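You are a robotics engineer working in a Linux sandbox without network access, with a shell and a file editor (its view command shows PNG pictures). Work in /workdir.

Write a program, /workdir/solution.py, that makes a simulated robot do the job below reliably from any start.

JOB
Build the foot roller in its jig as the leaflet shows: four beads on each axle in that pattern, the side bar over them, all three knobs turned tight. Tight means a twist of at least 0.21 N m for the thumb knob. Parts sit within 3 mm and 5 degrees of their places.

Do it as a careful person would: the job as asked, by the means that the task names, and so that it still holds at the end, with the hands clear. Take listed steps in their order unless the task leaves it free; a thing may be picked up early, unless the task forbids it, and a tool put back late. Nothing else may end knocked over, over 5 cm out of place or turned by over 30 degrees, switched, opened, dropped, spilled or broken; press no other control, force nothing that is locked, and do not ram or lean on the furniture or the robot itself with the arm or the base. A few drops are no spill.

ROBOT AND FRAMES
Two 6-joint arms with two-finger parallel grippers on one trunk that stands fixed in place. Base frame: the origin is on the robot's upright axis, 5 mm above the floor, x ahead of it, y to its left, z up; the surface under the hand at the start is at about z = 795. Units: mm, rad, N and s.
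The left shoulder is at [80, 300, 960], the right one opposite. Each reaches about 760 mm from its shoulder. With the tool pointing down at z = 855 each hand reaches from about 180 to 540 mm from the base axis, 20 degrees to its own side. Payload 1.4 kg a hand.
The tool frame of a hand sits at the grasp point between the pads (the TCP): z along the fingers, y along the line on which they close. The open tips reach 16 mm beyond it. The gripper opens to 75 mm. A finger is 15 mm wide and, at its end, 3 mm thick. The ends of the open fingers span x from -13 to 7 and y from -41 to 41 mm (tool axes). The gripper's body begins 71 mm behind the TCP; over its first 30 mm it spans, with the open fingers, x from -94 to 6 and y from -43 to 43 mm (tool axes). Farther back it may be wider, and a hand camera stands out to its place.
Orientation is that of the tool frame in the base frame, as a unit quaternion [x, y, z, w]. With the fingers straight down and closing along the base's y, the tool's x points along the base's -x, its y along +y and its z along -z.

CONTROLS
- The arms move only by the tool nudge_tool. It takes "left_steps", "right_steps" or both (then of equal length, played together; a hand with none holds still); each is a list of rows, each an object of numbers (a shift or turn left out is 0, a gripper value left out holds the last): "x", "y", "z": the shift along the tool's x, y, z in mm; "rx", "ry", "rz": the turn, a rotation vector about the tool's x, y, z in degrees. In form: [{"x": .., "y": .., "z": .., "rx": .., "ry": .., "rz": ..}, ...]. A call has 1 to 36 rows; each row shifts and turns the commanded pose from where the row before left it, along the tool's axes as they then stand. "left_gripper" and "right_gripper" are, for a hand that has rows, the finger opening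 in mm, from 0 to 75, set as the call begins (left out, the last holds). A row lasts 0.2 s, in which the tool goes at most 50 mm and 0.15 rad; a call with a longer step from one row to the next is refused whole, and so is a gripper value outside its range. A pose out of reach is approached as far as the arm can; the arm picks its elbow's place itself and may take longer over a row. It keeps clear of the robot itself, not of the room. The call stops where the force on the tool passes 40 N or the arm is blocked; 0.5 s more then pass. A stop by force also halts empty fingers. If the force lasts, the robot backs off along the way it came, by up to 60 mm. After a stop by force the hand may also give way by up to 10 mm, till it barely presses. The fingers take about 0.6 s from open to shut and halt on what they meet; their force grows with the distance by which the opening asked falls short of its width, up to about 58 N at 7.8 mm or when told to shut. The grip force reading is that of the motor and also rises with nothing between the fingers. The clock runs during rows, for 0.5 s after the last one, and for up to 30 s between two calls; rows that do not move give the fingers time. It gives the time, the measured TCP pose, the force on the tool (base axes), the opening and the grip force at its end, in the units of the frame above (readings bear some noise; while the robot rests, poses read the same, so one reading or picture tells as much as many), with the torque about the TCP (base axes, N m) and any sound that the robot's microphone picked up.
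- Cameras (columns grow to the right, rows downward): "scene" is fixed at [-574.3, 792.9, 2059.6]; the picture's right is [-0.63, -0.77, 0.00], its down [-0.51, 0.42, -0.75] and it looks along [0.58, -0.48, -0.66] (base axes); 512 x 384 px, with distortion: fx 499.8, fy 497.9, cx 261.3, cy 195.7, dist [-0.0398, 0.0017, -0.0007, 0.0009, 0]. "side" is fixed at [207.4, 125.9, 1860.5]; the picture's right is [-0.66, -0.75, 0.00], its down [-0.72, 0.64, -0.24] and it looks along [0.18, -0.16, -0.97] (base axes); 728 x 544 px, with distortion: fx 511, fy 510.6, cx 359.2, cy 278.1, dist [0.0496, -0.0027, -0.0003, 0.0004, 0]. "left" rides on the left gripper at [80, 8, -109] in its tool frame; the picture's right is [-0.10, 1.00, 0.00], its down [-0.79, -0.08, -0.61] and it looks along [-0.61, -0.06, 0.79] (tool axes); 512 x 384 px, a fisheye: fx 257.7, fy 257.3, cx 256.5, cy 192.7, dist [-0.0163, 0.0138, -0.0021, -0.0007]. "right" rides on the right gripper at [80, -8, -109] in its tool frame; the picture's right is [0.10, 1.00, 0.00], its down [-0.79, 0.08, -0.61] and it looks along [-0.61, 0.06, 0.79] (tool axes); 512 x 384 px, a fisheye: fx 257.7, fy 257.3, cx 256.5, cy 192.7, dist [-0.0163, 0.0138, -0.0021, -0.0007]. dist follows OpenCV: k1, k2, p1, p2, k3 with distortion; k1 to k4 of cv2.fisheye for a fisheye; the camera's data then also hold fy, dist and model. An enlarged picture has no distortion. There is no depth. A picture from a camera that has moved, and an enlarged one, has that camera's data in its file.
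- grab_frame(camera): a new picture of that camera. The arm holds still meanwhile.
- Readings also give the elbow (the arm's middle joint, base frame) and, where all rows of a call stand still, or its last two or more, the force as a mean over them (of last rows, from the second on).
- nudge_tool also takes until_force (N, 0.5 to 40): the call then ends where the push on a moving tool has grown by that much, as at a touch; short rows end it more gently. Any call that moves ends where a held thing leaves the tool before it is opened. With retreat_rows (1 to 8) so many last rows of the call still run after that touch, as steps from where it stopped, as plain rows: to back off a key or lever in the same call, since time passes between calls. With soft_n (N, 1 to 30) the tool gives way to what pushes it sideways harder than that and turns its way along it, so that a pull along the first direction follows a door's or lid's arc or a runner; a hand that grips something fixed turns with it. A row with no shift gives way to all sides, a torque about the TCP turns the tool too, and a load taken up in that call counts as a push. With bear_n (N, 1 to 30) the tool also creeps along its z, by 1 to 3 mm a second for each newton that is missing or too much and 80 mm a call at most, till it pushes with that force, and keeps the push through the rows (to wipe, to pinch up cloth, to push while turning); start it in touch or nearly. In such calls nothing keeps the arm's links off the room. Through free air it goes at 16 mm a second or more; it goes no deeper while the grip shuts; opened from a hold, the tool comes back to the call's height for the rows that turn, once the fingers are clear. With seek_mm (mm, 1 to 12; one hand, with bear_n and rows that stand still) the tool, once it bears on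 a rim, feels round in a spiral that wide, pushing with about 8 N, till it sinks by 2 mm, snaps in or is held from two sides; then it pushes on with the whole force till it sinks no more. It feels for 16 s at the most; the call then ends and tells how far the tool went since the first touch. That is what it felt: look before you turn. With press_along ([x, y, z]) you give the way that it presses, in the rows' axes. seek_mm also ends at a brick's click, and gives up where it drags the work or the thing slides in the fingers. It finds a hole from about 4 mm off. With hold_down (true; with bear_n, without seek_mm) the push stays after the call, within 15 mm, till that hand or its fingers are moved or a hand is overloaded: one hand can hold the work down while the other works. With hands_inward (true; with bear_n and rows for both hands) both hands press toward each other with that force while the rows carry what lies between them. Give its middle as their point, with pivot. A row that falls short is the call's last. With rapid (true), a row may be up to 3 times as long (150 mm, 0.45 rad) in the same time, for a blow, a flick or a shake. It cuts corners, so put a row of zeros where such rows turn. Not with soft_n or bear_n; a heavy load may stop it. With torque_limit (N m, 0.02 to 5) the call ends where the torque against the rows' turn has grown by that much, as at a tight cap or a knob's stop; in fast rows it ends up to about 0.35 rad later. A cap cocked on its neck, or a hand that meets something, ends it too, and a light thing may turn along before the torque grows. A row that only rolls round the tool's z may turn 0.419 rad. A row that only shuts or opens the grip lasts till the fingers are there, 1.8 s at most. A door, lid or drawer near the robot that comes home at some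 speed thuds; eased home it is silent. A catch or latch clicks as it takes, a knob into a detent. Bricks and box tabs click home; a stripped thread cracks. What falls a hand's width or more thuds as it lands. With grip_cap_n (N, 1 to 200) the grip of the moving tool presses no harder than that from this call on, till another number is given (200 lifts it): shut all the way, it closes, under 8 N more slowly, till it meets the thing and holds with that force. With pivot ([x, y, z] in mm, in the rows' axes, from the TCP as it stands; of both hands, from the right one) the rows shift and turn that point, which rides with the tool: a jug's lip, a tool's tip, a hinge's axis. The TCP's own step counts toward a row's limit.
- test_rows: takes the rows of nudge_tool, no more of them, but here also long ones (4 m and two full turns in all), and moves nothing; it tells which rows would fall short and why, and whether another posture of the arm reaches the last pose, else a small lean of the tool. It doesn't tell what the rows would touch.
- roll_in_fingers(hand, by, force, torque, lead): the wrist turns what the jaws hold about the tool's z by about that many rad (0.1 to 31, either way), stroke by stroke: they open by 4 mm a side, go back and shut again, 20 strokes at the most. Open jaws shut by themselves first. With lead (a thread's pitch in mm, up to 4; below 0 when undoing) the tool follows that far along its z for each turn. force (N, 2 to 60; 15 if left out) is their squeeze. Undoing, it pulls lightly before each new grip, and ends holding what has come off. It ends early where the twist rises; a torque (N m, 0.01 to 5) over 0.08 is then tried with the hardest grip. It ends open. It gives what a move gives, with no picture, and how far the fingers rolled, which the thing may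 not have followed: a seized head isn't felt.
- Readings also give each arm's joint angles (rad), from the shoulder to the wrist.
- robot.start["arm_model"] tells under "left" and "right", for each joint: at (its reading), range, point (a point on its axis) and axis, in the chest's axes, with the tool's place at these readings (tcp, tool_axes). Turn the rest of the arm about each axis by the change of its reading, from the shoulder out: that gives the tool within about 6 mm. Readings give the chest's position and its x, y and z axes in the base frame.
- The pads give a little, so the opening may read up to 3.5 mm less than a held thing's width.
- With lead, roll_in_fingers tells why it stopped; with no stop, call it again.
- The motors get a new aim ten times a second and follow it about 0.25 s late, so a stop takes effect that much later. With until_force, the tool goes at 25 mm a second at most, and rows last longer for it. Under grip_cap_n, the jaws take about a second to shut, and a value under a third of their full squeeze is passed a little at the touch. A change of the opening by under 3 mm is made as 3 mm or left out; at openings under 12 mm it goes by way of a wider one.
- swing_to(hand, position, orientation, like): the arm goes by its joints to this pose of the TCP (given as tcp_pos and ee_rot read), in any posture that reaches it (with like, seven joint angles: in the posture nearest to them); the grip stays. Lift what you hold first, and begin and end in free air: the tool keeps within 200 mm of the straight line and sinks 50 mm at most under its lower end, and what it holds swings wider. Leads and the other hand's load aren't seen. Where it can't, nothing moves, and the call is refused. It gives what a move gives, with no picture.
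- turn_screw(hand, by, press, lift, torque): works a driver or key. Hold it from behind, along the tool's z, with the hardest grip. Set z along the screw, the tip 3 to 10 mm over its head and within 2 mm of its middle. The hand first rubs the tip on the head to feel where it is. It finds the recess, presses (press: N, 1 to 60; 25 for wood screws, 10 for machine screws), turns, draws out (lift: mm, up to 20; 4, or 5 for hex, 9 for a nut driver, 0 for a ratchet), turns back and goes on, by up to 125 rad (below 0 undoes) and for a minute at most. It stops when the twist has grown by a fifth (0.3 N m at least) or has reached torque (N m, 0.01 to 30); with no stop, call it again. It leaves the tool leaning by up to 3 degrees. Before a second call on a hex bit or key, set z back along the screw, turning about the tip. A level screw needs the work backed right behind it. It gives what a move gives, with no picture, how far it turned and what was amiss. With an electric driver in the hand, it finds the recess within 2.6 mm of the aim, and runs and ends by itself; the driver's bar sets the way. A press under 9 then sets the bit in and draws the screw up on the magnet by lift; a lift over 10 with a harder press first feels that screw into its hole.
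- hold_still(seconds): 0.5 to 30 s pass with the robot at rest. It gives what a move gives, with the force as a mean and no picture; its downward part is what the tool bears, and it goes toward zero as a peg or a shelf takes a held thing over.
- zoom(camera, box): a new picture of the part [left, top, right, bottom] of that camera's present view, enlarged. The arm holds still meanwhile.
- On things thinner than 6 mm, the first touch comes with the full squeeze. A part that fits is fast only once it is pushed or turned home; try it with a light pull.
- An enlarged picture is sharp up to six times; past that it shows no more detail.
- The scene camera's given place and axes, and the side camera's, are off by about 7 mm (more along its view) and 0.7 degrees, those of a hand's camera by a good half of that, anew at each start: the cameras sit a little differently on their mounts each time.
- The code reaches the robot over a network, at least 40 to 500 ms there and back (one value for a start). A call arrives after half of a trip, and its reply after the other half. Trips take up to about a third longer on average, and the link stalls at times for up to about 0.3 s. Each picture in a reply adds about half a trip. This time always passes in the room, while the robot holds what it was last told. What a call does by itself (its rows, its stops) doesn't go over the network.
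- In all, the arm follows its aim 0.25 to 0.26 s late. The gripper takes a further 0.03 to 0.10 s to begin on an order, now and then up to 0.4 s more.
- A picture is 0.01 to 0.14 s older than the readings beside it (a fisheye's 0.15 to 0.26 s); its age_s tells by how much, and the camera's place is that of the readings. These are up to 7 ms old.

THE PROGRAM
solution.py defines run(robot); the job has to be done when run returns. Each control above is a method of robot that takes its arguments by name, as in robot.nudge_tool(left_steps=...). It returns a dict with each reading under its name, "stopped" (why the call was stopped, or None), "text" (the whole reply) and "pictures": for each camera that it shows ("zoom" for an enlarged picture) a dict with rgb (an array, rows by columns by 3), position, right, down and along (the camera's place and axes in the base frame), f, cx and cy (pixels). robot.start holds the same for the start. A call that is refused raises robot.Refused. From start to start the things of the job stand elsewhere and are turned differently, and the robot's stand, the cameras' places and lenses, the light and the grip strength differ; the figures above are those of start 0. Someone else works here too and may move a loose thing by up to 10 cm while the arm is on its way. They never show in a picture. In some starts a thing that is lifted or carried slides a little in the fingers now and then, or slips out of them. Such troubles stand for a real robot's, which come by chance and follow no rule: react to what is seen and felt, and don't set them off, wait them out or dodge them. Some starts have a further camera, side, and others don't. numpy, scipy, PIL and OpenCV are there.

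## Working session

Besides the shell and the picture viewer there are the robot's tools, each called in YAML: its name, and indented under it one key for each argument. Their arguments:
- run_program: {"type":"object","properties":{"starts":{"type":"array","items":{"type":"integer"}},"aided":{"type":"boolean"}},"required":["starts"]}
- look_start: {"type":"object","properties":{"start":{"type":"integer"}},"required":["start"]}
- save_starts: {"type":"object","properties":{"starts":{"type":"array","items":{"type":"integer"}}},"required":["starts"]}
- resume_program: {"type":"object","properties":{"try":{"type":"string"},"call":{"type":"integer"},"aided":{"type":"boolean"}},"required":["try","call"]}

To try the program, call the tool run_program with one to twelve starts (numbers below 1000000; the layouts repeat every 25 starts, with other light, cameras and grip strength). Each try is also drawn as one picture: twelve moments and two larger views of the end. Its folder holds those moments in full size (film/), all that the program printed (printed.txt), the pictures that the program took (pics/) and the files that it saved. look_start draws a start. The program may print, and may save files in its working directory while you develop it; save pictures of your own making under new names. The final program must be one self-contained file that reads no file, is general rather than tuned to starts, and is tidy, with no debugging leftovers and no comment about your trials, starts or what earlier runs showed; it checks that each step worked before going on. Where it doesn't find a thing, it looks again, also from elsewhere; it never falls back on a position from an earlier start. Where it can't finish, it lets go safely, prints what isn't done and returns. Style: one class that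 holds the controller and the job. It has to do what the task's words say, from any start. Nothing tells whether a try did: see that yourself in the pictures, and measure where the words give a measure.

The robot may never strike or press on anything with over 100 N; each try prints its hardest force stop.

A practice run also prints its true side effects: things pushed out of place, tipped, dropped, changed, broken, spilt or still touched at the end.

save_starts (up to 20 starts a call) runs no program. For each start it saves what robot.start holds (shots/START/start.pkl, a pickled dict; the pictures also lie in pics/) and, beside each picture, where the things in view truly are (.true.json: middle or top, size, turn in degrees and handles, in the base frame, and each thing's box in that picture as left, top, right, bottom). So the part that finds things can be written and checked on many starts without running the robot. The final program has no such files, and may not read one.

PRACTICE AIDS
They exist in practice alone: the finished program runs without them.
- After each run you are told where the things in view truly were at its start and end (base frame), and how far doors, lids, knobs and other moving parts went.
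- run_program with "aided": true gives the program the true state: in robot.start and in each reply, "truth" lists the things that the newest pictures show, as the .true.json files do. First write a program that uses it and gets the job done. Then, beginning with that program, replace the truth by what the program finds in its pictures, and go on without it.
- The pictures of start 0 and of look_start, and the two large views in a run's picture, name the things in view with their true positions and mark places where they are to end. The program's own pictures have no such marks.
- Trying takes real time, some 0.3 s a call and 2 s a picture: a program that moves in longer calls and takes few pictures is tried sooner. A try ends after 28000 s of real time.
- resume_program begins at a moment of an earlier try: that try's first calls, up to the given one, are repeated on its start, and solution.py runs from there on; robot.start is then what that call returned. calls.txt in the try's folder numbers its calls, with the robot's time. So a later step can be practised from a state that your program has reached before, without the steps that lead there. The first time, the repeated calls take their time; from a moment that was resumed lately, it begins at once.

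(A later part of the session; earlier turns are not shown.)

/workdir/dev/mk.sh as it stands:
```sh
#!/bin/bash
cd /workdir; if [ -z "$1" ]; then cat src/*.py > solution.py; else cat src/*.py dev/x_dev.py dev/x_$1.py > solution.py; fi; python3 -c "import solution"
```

```bash
cd /workdir && sed -n 1,300p src/f_job.py
```

```text
# ---------------------------------------------------------------- the job

# Where the left hand looks from at first (x, y, height over the table, heading, lean); the right one mirrors it.
SURVEY = [(330, 420, 155, 20, -10), (330, 300, 135, 70, -15), (480, 340, 125, 60, 0), (500, 330, 125, 0, 15),
          (505, 330, 125, -85, 0), (440, 320, 135, -60, -10), (300, 300, 135, 0, -15), (300, 160, 135, -80, -10),
          (290, 150, 145, -10, -10), (300, 60, 155, 0, 0), (360, 90, 215, -35, 40), (490, 70, 245, 15, 45),
          (480, 120, 245, -75, 45), (480, 130, 300, -15, 42), (565, 230, 215, -5, 28), (390, 200, 205, -15, 20),
          (330, 360, 190, -30, 20)]
TABLE_GUESS = 795
# How far a started knob still has to go down its thread, at 1 mm a turn.
THREAD = 5.6
# The leaflet's steps: each part, and its seat along the frame and over the lower bar.
LAYERS = [(SMOOTH, GROOVED), (GROOVED, KNOBBLY), (GROOVED, KNOBBLY), (SMOOTH, GROOVED)]
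STEPS = ([(outer if x else middle, x, 13 + 26 * level)
          for level, (middle, outer) in enumerate(LAYERS) for x in sorted(AXLES, key=abs)]
         + [(BAR, 0, SHOULDER + 8)] + [(KNOB, x, SHOULDER + 27.5) for x in sorted(AXLES, key=abs)])


class FootRollerJob:
    """Drives the two arms and builds the roller.

    A LookupError means that something is not where it was thought to be: the step begins again with a new look.
    A RuntimeError ends the job.
    """

    def __init__(self, robot):
        self.robot, self.reply = robot, robot.start
        self.arms = [make_arm(robot.start, name) for name in ("left", "right")]
        self.lenses = robot.start["pictures"]
        self.things, self.built, self.doubted, self.failed, self.close_views = [], [], [], [], []
        self.chance = np.random.default_rng(0)
        self.frame = self.clutter = None

    # ------------------------------------------------------------ moving

    def note(self, reply):
        self.reply = reply
        for arm in self.arms:
            joints = read_joints(arm, reply)
            arm.slack = np.clip(arm.slack + (joints - arm.joints) / 0.0026, -1, 1)
            arm.joints, arm.gap = joints, reply[arm.name + "_finger_gap"]

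    def play(self, arm, aims, gap=None, **options):
        """Sends joint aims as rows; tells whether they all ran."""
        if gap is not None:
            options[arm.name + "_gripper"] = float(gap)
        rows = []
        for goal in np.clip(aims, *(arm.limits + [0.004, -0.004]).T):
            for arm.aim in between(arm, arm.aim, goal, 46):
                command = chain(arm, arm.aim)[0]
                step, arm.command = inv(arm.command) @ command, command
                values = np.r_[step[:3, 3], rotvec(step[:3, :3]) / DEG].tolist()
                rows.append(dict(zip(("x", "y", "z", "rx", "ry", "rz"), values)))
        for first in range(0, len(rows), 36):
            self.note(self.robot.nudge_tool(**{arm.name + "_steps": rows[first:first + 36]}, **options))
            cut_short = self.reply["stopped"] or "out of reach" in self.reply["text"]
            if cut_short:
                arm.aim, arm.command = arm.joints, chain(arm, arm.joints)[0]
                self.anchor(arm)
            if arm.load and arm.gap < 10:
                lost, arm.load = arm.load, None
                raise LookupError(f"the {lost.shape.name} left the fingers")
            if cut_short:
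                return False
        return True

    def anchor(self, arm):
        """Sets the arm's command anew where the arm is, as rows count from a command that a stop leaves unknown."""
        aim = aim_for(arm, arm.joints, 0)
        command = chain(arm, aim)[0]
        with suppress(self.robot.Refused):
            self.note(self.robot.swing_to(hand=arm.name, position=command[:3, 3].tolist(),
                                          orientation=Rotation.from_matrix(command[:3, :3]).as_quat().tolist(),
                                          like=list(self.reply[arm.name + "_joint angles"])))
            arm.aim, arm.command = aim, command

    def relax(self, arm, rows=1, **options):
        """Stays, and no longer pushes against anything."""
        return self.play(arm, [aim_for(arm, arm.joints, 0)] * rows, **options)

    def partner(self, arm):
        return self.arms[arm is self.arms[0]]

    def room(self, arm=None, without=None):
        """What an arm has to keep clear of."""
        things = [thing for thing in self.things + self.built + [self.frame] if thing is not without]
        points = [apply(thing.pose, thing.shape.skin) for thing in things] + [self.clutter]
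        points += [PEDESTAL + each.base * [1, 1, 0] for each in self.arms]
        if arm:
            other = self.partner(arm)
            forearm = apply(shoulder_seat(other), np.linspace(*chain(other, other.joints)[1][2:4], 8))
            points += [apply(tool_pose(other), HAND_SKIN)] + [forearm + 35 * way for way in (EX, -EX, EY, -EY, -EZ)]
        return Record(things=things, points=np.vstack(points), frame=self.frame, load=arm and arm.load, failed=self.failed)

    def travel(self, arm, goal, gap=None):
        """Goes over whatever is in the way to a posture."""
        for _ in range(2):
            stops = route(self.room(arm), arm, goal, max(arm.gap, gap or 0))
            path, way, aims = [arm.joints], np.zeros(6), []
            for i, stop in enumerate(stops):
                path += between(arm, path[-1], stop, 40 if i < len(stops) - 3 else 18)
            for last, q in zip(path, path[1:]):
                way = np.clip(way + (q - last) / 0.01, -1, 1)
                aims.append(aim_for(arm, q, way))
            if self.play(arm, aims + 3 * aims[-1:], gap):
                self.anchor(arm)
                return
        raise RuntimeError(f"the {arm.name} arm is stopped on its way")

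    def park(self, arm, make_way=False):
        """Takes an arm to its resting place, or higher up still to make way for the other one."""
        rest = arm.stations[-1] + make_way * np.array([0, -0.3, -0.15, 0.1, 0, 0])
        if norm(arm.joints - rest) > 0.1:
            self.travel(arm, rest)

    def glide(self, arm, goal, pace, pivot=(0, 0, 0), press=0.0, rest=2, **options):
        """Takes a point of the tool straight to where it is in the goal pose, so many mm a row."""
        handle = rigid(shift=pivot)
        start = tool_pose(arm) @ handle
        step = difference(goal @ handle, start)
        aims, last, way = [], arm.joints, np.zeros(6)
        for part in np.linspace(0, 1, int(max(norm(step[3:]), 150 * norm(step[:3])) / pace) + 2)[1:]:
            q = motor_joints(arm, stepped(start, part * step) @ inv(handle), arm.slack)
            way, last = np.clip(way + (q - last) / 0.003, -1, 1), q
            aims.append(aim_for(arm, q + arm.faults[3] * abs(way) * (np.sign(way) - arm.slack), way, press))
        return self.play(arm, aims + aims[-1:] * rest, **options)

    def settle(self, arm, goal, tolerance, pivot=(0, 0, 0), tries=10):
        """Inches toward a pose until the turn and a point's shift are within tolerance; tells whether they are."""
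        handle, kick = rigid(shift=pivot), np.full(6, 1.3)
        for left in range(tries, -1, -1):
            miss = difference(goal @ handle, tool_pose(arm) @ handle) / tolerance
            if abs(miss).max() < 1 or not left:
                return abs(miss).max() < 1
            start = arm.joints
            effects = joint_effects(arm, start, apply(chain(arm, start)[0], pivot)) / np.c_[tolerance]
            step = trim_step(effects, miss)
            way = np.sign(step)
            step += arm.faults[3] * abs(way) * (way - arm.slack)
            idle = 0.3 * arm.slack * (way == 0)
            if not self.play(arm, [aim_for(arm, start + step, way * push + idle) for push in (kick, 0.9)]):
                return False
            kick = np.where(way * (arm.joints - start) < 0.3 * abs(step), kick + 0.25, kick)
            kick = np.where(way * (arm.joints - start) > abs(step) + 0.003, kick - 0.2, kick)

    def sink(self, arm, depth, pace=3, **options):
        """Lowers the hand from the shoulder alone, which keeps it true sideways; gives how far it went."""
        start, height = arm.joints, tool_pose(arm)[2, 3]
        shoulder = np.eye(6)[1]
        turn = -depth / joint_effects(arm, start, chain(arm, start)[0][:3, 3])[5, 1]
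        turns = np.linspace(0, turn, int(abs(depth) / pace) + 2).tolist() + [turn]
        self.play(arm, [aim_for(arm, start + part * shoulder, np.sign(turn) * shoulder) for part in turns], **options)
        return height - tool_pose(arm)[2, 3]

    # ------------------------------------------------------------ looking

    def look(self, arm, point=None, radius=30):
        """A view from an arm's camera: the wide one, or one enlarged round a point."""
        if point is None:
            picture = self.robot.grab_frame(camera=arm.name)["pictures"][arm.name]
        else:
            wide = make_view(self.lenses[arm.name], arm)
            half = np.clip(wide.focal[0] * np.arctan(radius / norm(point - wide.pose[:3, 3])), 43, 170)
            middle = np.clip(project(wide, point), half, np.array(wide.rgb.shape[1::-1]) - 1 - half)
            box = np.r_[middle - half, middle + half].astype(int).tolist()
            picture = self.robot.zoom(camera=arm.name, box=box)["pictures"]["zoom"]
        view = make_view(picture, arm)
        view.tones = tones_of(view.rgb, 0.6 if point is None else 1.1)
        view.open = np.pad(np.ones_like(view.rgb[4:-4, 4:-4, 0]), 4)
        view.hands = [(tool_pose(each), each.gap) for each in self.arms]
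        return view

    def wide_view(self, arm):
        view = self.look(arm)
        mask_hand(view, camera_seat(arm), 2.5 if self.frame else 6)
        return view

    def first_tour(self, change):
        """Wide views of the table from places that are safe before anything is known."""
        views = []
        for arm in self.arms:
            for station in arm.stations:
                self.play(arm, [station + [0.06 * change * arm.side, 0, 0, 0, 0, 0.25 * change]] * 6)
                views.append(self.wide_view(arm))
        return views

    def tour(self):
        """Wide views of the table, each time from somewhat different places."""
        views, self.close_views = self.close_views, []
        for arm in self.arms:
            self.park_both()
            for station in arm.stations:
                station = np.clip(station + self.chance.uniform(-0.06, 0.06, 6), *arm.limits.T)
                if clearance(self.room(arm), arm, station, 0) > 25:
                    self.travel(arm, station, 0)
                    views.append(self.wide_view(arm))
        return views

    def survey(self):
        """Calibrates the arms on what they see of the table, and finds the frame and the parts."""
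        for arm in self.arms:
            arm.stations = [solve_joints(arm, rigid(tool_turn(heading * DEG * arm.side, lean * DEG),
                                                    [x, y * arm.side, TABLE_GUESS + z]))
                            for x, y, z, heading, lean in SURVEY]
            self.play(arm, [solve_joints(arm, shifted(arm.command, [-30, 20 * arm.side, 80]))], gap=0)
        taken = []
        for change in (0, 1, -1):
            taken += self.first_tour(change)
            spots, miss = calibrate(self.arms, taken)
            level = table_frame(spots, TABLE_GUESS)
            views = [Record(**vars(view) | dict(pose=level @ view.pose, hands=[])) for view in taken]
            for arm, view in product(self.arms, views):
                if view.hand == arm.name:
                    mask_hand(view, camera_seat(arm), 2.5)
            frame = find_frame(views)
            if miss < 0.003 and frame and frame.score > 0.33:
                break
        else:
            raise RuntimeError("the jig with the axles isn't found")
        for arm in self.arms:
            arm.level = level
        self.frame = levelled(frame)
        self.find_parts(views)
        self.clutter = find_clutter(apply(level, spots), self.frame, self.things)

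    def find_parts(self, views):
        """Takes the likeliest finds for the parts that are still to be built in."""
        for view in views:
            mask_things(view, self.built)
        finds = find_small_parts(views, self.frame) + find_bars(views)
        missing = self.sort_out(finds, views, 0.42)
        for shape, kinds in ((GROOVED, (GROOVED, KNOBBLY, SMOOTH)), (KNOB, (KNOB,))):
            if any(kind.name in missing for kind in kinds):
                finds += find_strays(views, self.frame, self.things + self.built + [self.frame], shape)
        self.sort_out(finds, views, 0.25)

    def credit(self, place):
        """How much a find counts: less far from the board, and less where a close look has shown nothing."""
        return (np.interp(on_board(self.frame, place), [-250, -40], [0.75, 1])
                * 0.85 ** sum(norm(place - other) < 10 for other in self.doubted))

    def sort_out(self, finds, views, least):
        """Keeps as many finds of each kind as are needed, of those that score enough; names what is missing."""
        finds = [Record(shape=find.shape, pose=find.pose, score=find.score * self.credit(find.pose[:3, 3])) for find in finds]
        missing, self.things = [shape.name for shape, _, _ in STEPS[len(self.built):]], []
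        for find in distinct([find for find in finds if find.score > least and plausible(find, views, self.frame)]):
            if find.shape.name in missing:
                missing.remove(find.shape.name)
                self.things.append(levelled(find))
        return missing

    def post_lookout(self, way):
        """Brings the free hand's camera to where it sees the work from the side."""
        other = self.partner(way.arm)
        tools = [shifted(way.goal, height * EZ) @ rigid(rot(-EZ * turn)) @ way.grip
                 for height in (way.top, way.lowest) for turn in np.arange(0, way.sweep + 0.3, 0.4)]
        post = vantage(self.room(other), other, apply(way.goal, (way.top / 2 - 8) * EZ),
                       np.vstack([apply(tool, HAND_SKIN) for tool in tools]), heading_of(tools[0]))
        self.travel(other, other.stations[-1] if post is None else post)

    def views_at_frame(self, thing, margin):
        """Both cameras' enlarged views of a thing, their poses corrected by what is built."""
        views = [self.look(arm, thing.pose[:3, 3] - 10 * EZ, thing.shape.span + margin) for arm in self.arms]
        changes = [register(view, thing, [self.frame, *self.built]) for view in views]
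        for view in views:
            view.hands = [(change @ tool, gap) for change, (tool, gap) in zip(changes, view.hands)]
        return views

    def see_load(self, arm, at_frame=True):
        """Finds where the held part is, as seen from the tool, and gives its pose; at the frame, by both cameras."""
        tool = tool_pose(arm)
        held = moved(arm.load, tool)
        if at_frame:
            views = self.views_at_frame(held, 10)
        else:
            views = [self.look(arm, held.pose[:3, 3] - 10 * EZ, held.shape.span + 10)]
        found = fit_held(held, tool, views, self.built)
        if found.score < 0.25:
            raise LookupError(f"the {held.shape.name} can't be made out in the fingers")
        arm.load.pose = inv(tool) @ found.pose
        return found.pose

    def height_of(self, part):
        """How far over its seat a part is seen on its axle; infinite if it isn't seen near it."""
        views = self.views_at_frame(part, 20)
        found = best_fit(part.shape, [shifted(part.pose, z * EZ) for z in (0, 5)], views, [0.01, 0.01, 0.003, 0.5, 0.5, 4],
                         (5, 4, 3, 2, 1.5, 1, 0.7), others=self.built)
        return (found.pose - part.pose)[2, 3] if found.score > 0.21 else np.inf

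    def on_axle(self, part):
        """Whether a part is seen on its seat, or a knob on its thread: from here, or else from farther off."""
        limit = 7.2 if part.shape is KNOB else 3
        if abs(self.height_of(part)) < limit:
            return True
        self.park_both()
        return abs(self.height_of(part)) < limit

    # ------------------------------------------------------------ handling
```

```bash
cd /workdir && sed -n 301,560p src/f_job.py
```

```text
    def park_both(self):
        for arm in sorted(self.arms, key=lambda arm: norm(arm.joints - arm.stations[-1])):
            self.park(arm)

    def take(self, grasp):
        """Picks a loose thing up, after a close look at it."""
        arm, thing, shape = grasp.arm, grasp.thing, grasp.thing.shape
        other = self.partner(arm)
        self.park(other, make_way=other.side * grasp.tool[1, 3] > 170)
        self.travel(arm, motor_joints(arm, shifted(grasp.tool, HOVER * grasp.up)), grasp.gap)
        self.failed.append(grasp.tool)
        view = self.look(arm, thing.pose[:3, 3], shape.span + 5)
        found = best_fit(shape, [thing.pose] + comb(shape, [thing.pose], level_shifts(16), [view]), [view],
                         [0.02, 0.02, 0.03, 4, 4, 1.5], (8, 6, 5, 4, 3, 2, 2), others=self.room(without=thing).things)
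        if found.score < 0.41 or norm((found.pose - thing.pose)[:3, 3]) > 12:
            self.doubted.append(thing.pose[:3, 3])
            self.close_views = [view]
            raise LookupError(f"the {shape.name} isn't where it was seen")
        tool = found.pose @ inv(thing.pose) @ grasp.tool
        self.glide(arm, tool, 8)
        self.settle(arm, tool, [0.035] * 3 + [1.5] * 3, tries=5)
        if norm((tool_pose(arm) - tool)[:3, 3]) < 7:
            self.relax(arm, 7, gap=0, grip_cap_n=shape.squeeze)
        if abs(arm.gap + 1 - grasp.width) > 4:
            self.release(arm, grasp.gap, HOVER * grasp.up)
            raise LookupError(f"the fingers missed the {shape.name}")
        self.failed.pop()
        arm.load = Record(shape=shape, pose=inv(tool_pose(arm)) @ found.pose, origin=grasp)
        if arm.load.pose[2, 2] > 0 and shape is not KNOB:
            arm.load.pose = arm.load.pose @ FLIP
        self.things = [each for each in self.things if each is not thing]
        self.glide(arm, shifted(tool, HOVER * grasp.up), 8, rest=3)
        self.see_load(arm, at_frame=False)

    def release(self, arm, gap, retreat):
        arm.load = None
        self.relax(arm, 4, gap=gap)
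        self.glide(arm, shifted(tool_pose(arm), retreat), 8)

    def set_down(self, grasp):
        """Puts the held part on the table where a grasp has it."""
        arm = grasp.arm
        grasp = grasp_of(self.room(), arm, grasp.thing, inv(arm.load.pose)) or grasp
        self.travel(arm, motor_joints(arm, shifted(grasp.tool, HOVER * grasp.up)))
        self.glide(arm, shifted(grasp.tool, 4 * EZ), 6)
        self.settle(arm, shifted(grasp.tool, 4 * EZ), [0.035] * 3 + [3, 3, 2])
        self.sink(arm, 7)
        self.release(arm, grasp.gap, HOVER * grasp.up)
        self.things.append(grasp.thing)

    def next_move(self, shape, ways):
        """A lift that suits one of the ways; or else a lift and a drop that free such a part, or move a neighbour."""
        stock = [thing for thing in self.things if thing.shape is shape]
        crowd = [thing for thing in self.things for each in stock if thing is not each
                 and thing_distance(each, apply(thing.pose, thing.shape.skin)).min() < 45]
        for tight in (False, True):
            options = [Record(lift=grasp, drop=None, merit=grasp.merit + way.merit) for thing in stock for way in ways
                       if (grasp := grasp_of(self.room(without=thing), way.arm, thing, way.grip, tight))]
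            for thing in stock:
                if not options or best_of(options).merit < 4:
                    options += moves(self.room(without=thing), self.arms, thing, ways, tight)
            for thing in crowd if not options else []:
                options += moves(self.room(without=thing), self.arms, thing, [], tight)
            if options:
                return best_of(options)
        raise LookupError(f"no {shape.name} is seen where a hand can take it")

    def fetch(self, part):
        """Picks up a part so that it can go on its seat; gives the arm that holds it."""
        ways = holds(self.room(), self.arms, part)
        if not ways:
            raise RuntimeError(f"no hand reaches the seat of the {part.shape.name}")
        for _ in range(6):
            move = self.next_move(part.shape, ways)
            self.take(move.lift)
            if not move.drop:
                return move.lift.arm
            self.set_down(move.drop)
            if move.drop.thing.pose[2, 2] < 0.99:
                self.find_parts(self.tour())
        raise LookupError(f"the {part.shape.name} doesn't come to lie as it is needed")

    def line_up(self, arm, goal, rounds):
        """Brings the held part to a pose at the frame, by what both cameras see."""
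        shape = arm.load.shape
        for _ in range(rounds):
            self.see_load(arm)
            before = arm.joints
            self.settle(arm, goal @ inv(arm.load.pose), shape.tolerance, apply(arm.load.pose, -shape.foot * EZ), 15)
            if arm.joints is before:
                return

    def stir(self, arm, goal):
        """Rubs the held part lightly round a pose until it drops."""
        height = tool_pose(arm)[2, 3]
        for i, radius in enumerate(np.linspace(0, 3.5, 9)):
            step = np.r_[0.004 * radius * (-1) ** i * EZ, radius * rot(1.7 * i * EZ)[:, 0]]
            self.glide(arm, stepped(goal, step) @ inv(arm.load.pose), 2, press=2.5, rest=0)
            if tool_pose(arm)[2, 3] < height - 7:
                return

    def enter(self, arm, way, gate):
        """Gets the held part past the height at which it could come to rest on the axle."""
        shape = arm.load.shape

        def through():
            return (self.see_load(arm) - way.goal)[2, 3] < gate - (1 if shape is KNOB else 5)

        for again, ahead in enumerate((0, 0, 1.5, -1.5, 0)):
            goal = shifted(way.goal, (gate + 4) * EZ + ahead * heading_of(tool_pose(arm)))
            self.line_up(arm, goal, 4 if again or shape is BAR or shape is KNOB else 1)
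            self.sink(arm, 16, 2)
            if through():
                return
            if shape is not KNOB:
                self.stir(arm, shifted(way.goal, (gate - 2) * EZ))
                if through():
                    return
            self.glide(arm, shifted(way.goal, (gate + 9) * EZ) @ inv(arm.load.pose), 3)
            if through():
                return
        raise LookupError(f"the {shape.name} doesn't go on its axle")

    def mount(self, part):
        """Fetches a part, puts it on its axle and lets go of it; a knob is started on its thread."""
        arm, shape = self.fetch(part), part.shape
        way = descent(self.room(), arm, part, inv(arm.load.pose))
        if not way:
            raise LookupError(f"the {shape.name} lies too far askew in the fingers")

        def tool_at(height):
            return shifted(way.goal, height * EZ) @ inv(arm.load.pose)

        self.travel(arm, motor_joints(arm, tool_at(way.top + 9)))
        self.post_lookout(way)
        self.anchor(arm)
        self.enter(arm, way, way.top)
        if shape is KNOB:
            self.twist(arm, way, way.sweep, press=2)
            self.release(arm, shape.width + 14, 12 * EZ)
            return
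        if shape is not BAR:
            shoulder = way.top - (STUD_TOP - SHOULDER)
            self.glide(arm, tool_at(shoulder + 7), 4)
            self.enter(arm, way, shoulder)
        for press in (0.5, 2, 4):
            left = (shifted(part.pose, way.lowest * EZ) - tool_pose(arm) @ arm.load.pose)[:3, 3]
            if left[2] < -3:
                self.glide(arm, shifted(tool_pose(arm), left), 4, press=press)
        self.release(arm, shape.width + 10, (way.top + 9 - way.lowest) * EZ)

    def twist(self, arm, way, angle, press=1):
        """Turns the hand clockwise about an axle; gives the torque against it."""
        tool = tool_pose(arm)
        goal = way.goal @ rigid(rot(-EZ * angle), -EZ * angle / (2 * np.pi)) @ inv(way.goal) @ tool
        self.glide(arm, goal, 15, apply(inv(tool) @ way.goal, 10 * EZ), press)
        return self.reply[arm.name + "_ft_torque"][2]

    def tighten(self, part):
        """Turns a started knob down, stroke by stroke, until it twice resists firmly."""
        way = stroke(self.room(), self.arms, part)
        arm, wide, height, free, firm = way.arm, KNOB.width + 14, THREAD, [], 0
        self.things.append(Record(shape=KNOB, pose=shifted(part.pose, height * EZ)))
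        self.park(self.partner(arm))
        self.travel(arm, motor_joints(arm, shifted(way.goal, (way.top + 9) * EZ) @ way.grip), wide)
        self.things.pop()
        for count in range(1, 70):
            start = shifted(way.goal, max(height, 0) * EZ) @ way.grip
            self.glide(arm, start, 17, 5 * EZ)
            self.settle(arm, start, [0.04, 0.04, 0.15, 1.5, 1.5, 2], 5 * EZ)
            self.relax(arm, 4, gap=0, grip_cap_n=KNOB.squeeze)
            if abs(arm.gap - KNOB.width) > 5:
                self.release(arm, wide, 12 * EZ)
                raise LookupError("the thumb knob has left its thread")
            pieces, limit = 1 if height > 0.9 else int(way.sweep / 0.35), np.median(free or [0.1]) + 0.4
            for _ in range(pieces):
                torque = self.twist(arm, way, way.sweep / pieces)
                firm = firm + 1 if torque > limit else firm
                if torque > limit:
                    break
                free.append(torque)
                height -= way.sweep / pieces / (2 * np.pi)
            else:
                firm = 0
            self.relax(arm, 3, gap=wide)
            if firm == 2:
                self.glide(arm, shifted(tool_pose(arm), (way.top + 9) * EZ), 8)
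                if 1.5 < self.height_of(part) < way.top:
                    raise RuntimeError("the thumb knob jams before it is down")
                return
            if count % 5 == 0:
                seen = self.height_of(part)
                height = seen if seen < way.top else height
        raise RuntimeError("the thumb knob doesn't get tight")

    def put_back(self, arm):
        """Lifts the held part off the axles and puts it where it was; if it is caught on an axle, it is left there."""
        held = moved(arm.load, tool_pose(arm))
        skin = apply(inv(self.frame.pose) @ held.pose, held.shape.skin)
        if thing_distance(self.frame, held.pose[:3, 3]) < 25 and skin[:, 2].min() < STUD_TOP + 8:
            goal = shifted(tool_pose(arm), (STUD_TOP + 18 - skin[:, 2].min()) * EZ)
            self.glide(arm, goal, 4)
            if (goal - tool_pose(arm))[2, 3] > 11:
                self.release(arm, held.shape.width + 10, (goal - tool_pose(arm))[:3, 3])
                return
        self.set_down(arm.load.origin)

    def let_go(self):
        """Puts back what a hand still holds, and draws both hands back."""
        for arm in self.arms:
            if arm.load:
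                try:
                    self.put_back(arm)
                except LookupError as trouble:
                    print(f"While letting go, {trouble}.")
        self.park_both()

    def attempt(self, action, part):
        try:
            action(part)
            return True
        except LookupError as trouble:
            print(f"Looking again, as {trouble}.")
            self.let_go()
            return False

    def add(self, part):
        """Does one step of the leaflet."""
        for _ in range(6):
            self.attempt(self.mount, part)
            if self.on_axle(part) and (part.shape is not KNOB or self.attempt(self.tighten, part)):
                self.built.append(part)
                return
            self.find_parts(self.tour())
        raise RuntimeError(f"the {part.shape.name} could not be put in its place")

    def build(self):
        try:
            self.survey()
            for shape, x, z in STEPS[len(self.built):]:
                self.add(Record(shape=shape, pose=self.frame.pose @ rigid(shift=(x, 0, z))))
            self.park_both()
            print("The foot roller is built and its three knobs are tight.")
        except (RuntimeError, self.robot.Refused) as trouble:
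            print(f"Not done, as {trouble}. Still missing:", ", ".join(step[0].name for step in STEPS[len(self.built):]))
            if self.frame:
                with suppress(RuntimeError, self.robot.Refused):
                    self.let_go()


def run(robot):
    FootRollerJob(robot).build()
```

```bash
cd /workdir && dev/mk.sh j && cp -r src dev/src_032 && cat dev/x_j.py && cat dev/x_dev.py | head -150
```

```text
def main(d):
    d.build(); d.say('END t=%.0f'%(time.time()-d.t0))


import pickle, time, os, traceback, hashlib
np.set_printoptions(precision=2, suppress=True, linewidth=220)
SHAPES={x.name:x for x in (GROOVED,KNOBBLY,SMOOTH,KNOB,BAR,FRAME)}
def TP(p,az,t): return rigid(tool_turn(az*DEG,t*DEG),p)
def slim(v): return Record(**{k:x for k,x in vars(v).items() if k not in ('tones',)})
def dd(a,b): x=difference(a,b); return '[%.1f %.1f %.1f | %.1f %.1f %.1f]'%(*(x[:3]/DEG),*x[3:])
class Pk(pickle.Pickler):
    def persistent_id(s,o): return o.name if isinstance(o,Record) and hasattr(o,'skin') else None
class Up(pickle.Unpickler):
    def persistent_load(s,n): return SHAPES[n]
def dump(o,p):
    with open(p,'wb') as f: Pk(f).dump(o)
def key_of(r): return hashlib.md5(repr([np.round(r[k],3).tolist() for k in ('left_tcp_pos','right_tcp_pos','left_joint angles')]).encode()).hexdigest()[:10]
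def nm(t): return '%s(%.0f,%.0f,%.0f t%.0f)'%(t.shape.name.replace('thumb knob','T').replace('side bar','B')[0],*t.pose[:3,3],np.arccos(np.clip(t.pose[2,2],-1,1))/DEG)
_fit=fit; D=[]
def fit(thing,views,*a,**k):
    f=_fit(thing,views,*a,**k)
    if views and not k.get('group') and all(v.fisheye is None for v in views) and f.score>=getattr(views[0],'best',Record(score=-1)).score:
        views[0].best=f; views[0].first=getattr(views[0],'first',thing.pose); f.regs=[v.reg for v in views if hasattr(v,'reg')]
        for i,v in enumerate(views):
            v.fits=[Record(shape=t.shape,pose=t.pose,score=f.score) for t in (f,*getattr(v,'known',()))]; v.others=[] if f.regs else list(k.get('others',())); v.start=views[0].first
    return f
_register=register
def register(v,t,known):
    v.raw=v.pose; c=_register(v,t,known); v.reg=(c@t.pose-t.pose)[:3,3]; v.known=[Record(shape=k.shape,pose=k.pose) for k in known]; return c
def tagged(name):
    g=getattr(FootRollerJob,name)
    def w(s,*a,**k):
        old=s.tag; s.tag=(old+'.' if old else '')+name.replace('first_',''); n=len(s.shots)
        try: return g(s,*a,**k)
        finally:
            for v in s.shots[n:]:
                if hasattr(v,'best'):
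                    f=v.best; s.say('  fit@%d'%v.call,v.tag.split('.')[-1],'%.2f'%f.score,dd(f.pose,v.first),*([apply(inv(s.frame.pose),f.pose[:3,3]).round(1),np.ravel(f.regs).round(1)] if f.regs else [])); del v.best
            s.tag=old
    setattr(FootRollerJob,name,w)
for _n in ('first_tour','tour','take','see_load','height_of','tighten','enter'): tagged(_n)
_print=print
def print(*a,**k):
    _print(*a,**k)
    if 'file' not in k and D: D[0].say('PRINT',*a)
class Dev(FootRollerJob):
    SKIP=('robot','reply','f','shots','data','moves','views','kept','t0','resumed')
    def __init__(s, robot):
        s.f=open('log.txt','w'); s.shots=[]; s.data=[]; s.moves=[]; s.calls=0; s.tag=''; s.t0=time.time(); s.resumed=robot.start['clock']>0
        if s.resumed:
            s.robot,s.reply=robot,robot.start; vars(s).update(Up(open(open('/workdir/dev/resume.txt').read().strip(),'rb')).load())
            FootRollerJob.note(s,robot.start)
        else: super().__init__(robot)
        s.L,s.R=s.arms; D.append(s)
    def state(s): return {k:v for k,v in vars(s).items() if k not in s.SKIP}
    def checkpoint(s,name=''):
        st=s.state(); st['lenses']={k:{**v,'rgb':np.broadcast_to(np.zeros((1,1,0),np.uint8),(384,512,0))} for k,v in s.lenses.items()}
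        dump(st,'ck_%d.pkl'%s.calls); s.say('CK',name)
    def survey(s):
        if s.resumed: return
        p='/workdir/dev/cache/%s.pkl'%key_of(s.robot.start)
        if CACHE and os.path.exists(p):
            st=Up(open(p,'rb')).load()
            for a,b in zip(s.arms,st['arms']):
                a.faults,a.level,a.stations=b.faults,b.level,b.stations
                s.play(a,[solve_joints(a,shifted(a.command,[-30,20*a.side,80]))]+[a.stations[-1]]*4,gap=0)
            for k in ('things','frame','clutter'): setattr(s,k,st[k])
        else:
            super().survey()
            try: dump(s.state(),p)
            except OSError: pass
        s.say('frame',s.frame.pose[:3,3],round(bearing(s.frame.pose[:3,0])/DEG),round(s.frame.score,2),getattr(s,'miss',0))
    def find_parts(s,views):
        super().find_parts(views); s.flush(); s.say('parts',' '.join(nm(t)+'/%.2f'%t.score for t in s.things))
    def add(s,part):
        s.flush(); s.checkpoint('STEP %d %s t=%.0f'%(len(s.built),part.shape.name,time.time()-s.t0)); super().add(part)
    def take(s,g):
        s.say('take',g.arm.name,nm(g.thing),'lean %.0f head %.0f merit %.1f'%(np.arccos(-g.grip[2,2])/DEG,bearing(g.tool[:3,2]-g.tool[:3,0])/DEG,g.merit)); super().take(g); s.say(' gap',g.arm.gap,'load',dd(inv(g.arm.load.pose),g.grip) if g.thing.shape is BAR else (g.arm.load.pose[:3,2:].T.ravel()))
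    def set_down(s,g): s.say('set_down',nm(g.thing)); super().set_down(g)
    def post_lookout(s,w):
        super().post_lookout(w); o=s.partner(w.arm); T=w.goal@w.grip
        s.say(' way lean %.0f head %.0f low %.0f sweep %.0f merit %.1f'%(np.arccos(-T[2,2])/DEG,bearing(T[:3,2]-T[:3,0])/DEG,w.lowest,w.sweep/DEG,w.merit),'eye',(tool_pose(o)@camera_seat(o))[:3,3].round())
    def settle(s,a,goal,tol,pivot=(0,0,0),tries=10):
        c=s.calls; ok=super().settle(a,goal,tol,pivot,tries); H=rigid(shift=pivot)
        if not ok or 'tighten' not in s.tag: s.say('  settle',ok,s.calls-c,dd(tool_pose(a)@H,goal@H))
        return ok
    def sink(s,a,*k,**kw):
        x=super().sink(a,*k,**kw); s.say('  sink %.1f'%x,s.reply[a.name+'_contact_force']); return x
    def stir(s,a,g):
        c=s.calls; T=tool_pose(a); super().stir(a,g); s.say('  stir',s.calls-c,dd(tool_pose(a),T))
    def twist(s,a,w,ang,**k):
        x=super().twist(a,w,ang,**k); s.say('  twist %.0f %.2f g %.1f'%(ang/DEG,x,a.gap)); return x
    def say(s,*a): print('[%d %.0f]'%(s.calls,s.reply['clock']),*a,file=s.f,flush=True)
    def note(s,o):
        s.calls+=1; before=[a.joints for a in s.arms]; super().note(o)
        s.moves.append((s.calls,s.tag,[(a.aim,a.joints,b,o[a.name+'_contact_force'],o[a.name+'_ft_torque'],a.gap) for a,b in zip(s.arms,before)]))
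        if o['stopped']: s.say('STOP',o['stopped'])
        e=s.extra()
        if e: s.say('TEXT',e)
    def extra(s): return ' | '.join(x for x in s.reply['text'].split('\n') if not x.startswith(('left_','right_','chest','clock','right joints','left joints')))
    def show(s,a,tag=''):
        h=a.name; s.say(tag,'at',tool_pose(a)[:3,3].round(1),'lag',np.round((a.aim-aim_for(a,a.joints,0))*1000).astype(int),'F',s.reply[h+'_contact_force'],'T',s.reply[h+'_ft_torque'],'g',a.gap,s.reply[h+'_grasp_force'])
    def look(s,*a,**k):
        v=super().look(*a,**k); s.calls+=1; v.tag=s.tag; v.call=s.calls; v.fits=[]; s.shots.append(v); return v
    def flush(s):
        s.kept=[]
        for v in s.shots:
            w=slim(v); w.rgb=cv2.imencode('.jpg',v.rgb,[cv2.IMWRITE_JPEG_QUALITY,97,cv2.IMWRITE_JPEG_SAMPLING_FACTOR,cv2.IMWRITE_JPEG_SAMPLING_FACTOR_444])[1] if v.fisheye is None else cv2.imencode('.png',v.rgb)[1]; w.open=cv2.imencode('.png',v.open)[1]; s.kept.append(w)
        s.shots=[]
        with open('views.pkl','ab') as f: Pk(f).dump(s.kept)
        s.kept=[]
    def save(s):
        s.flush(); dump((s.arms,s.data,s.moves),'data.pkl')
CACHE=False
def run(robot):
    d=Dev(robot)
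    try: main(d)
    except Exception: d.say(traceback.format_exc()); print(traceback.format_exc()[-300:])
    finally: d.save()
```

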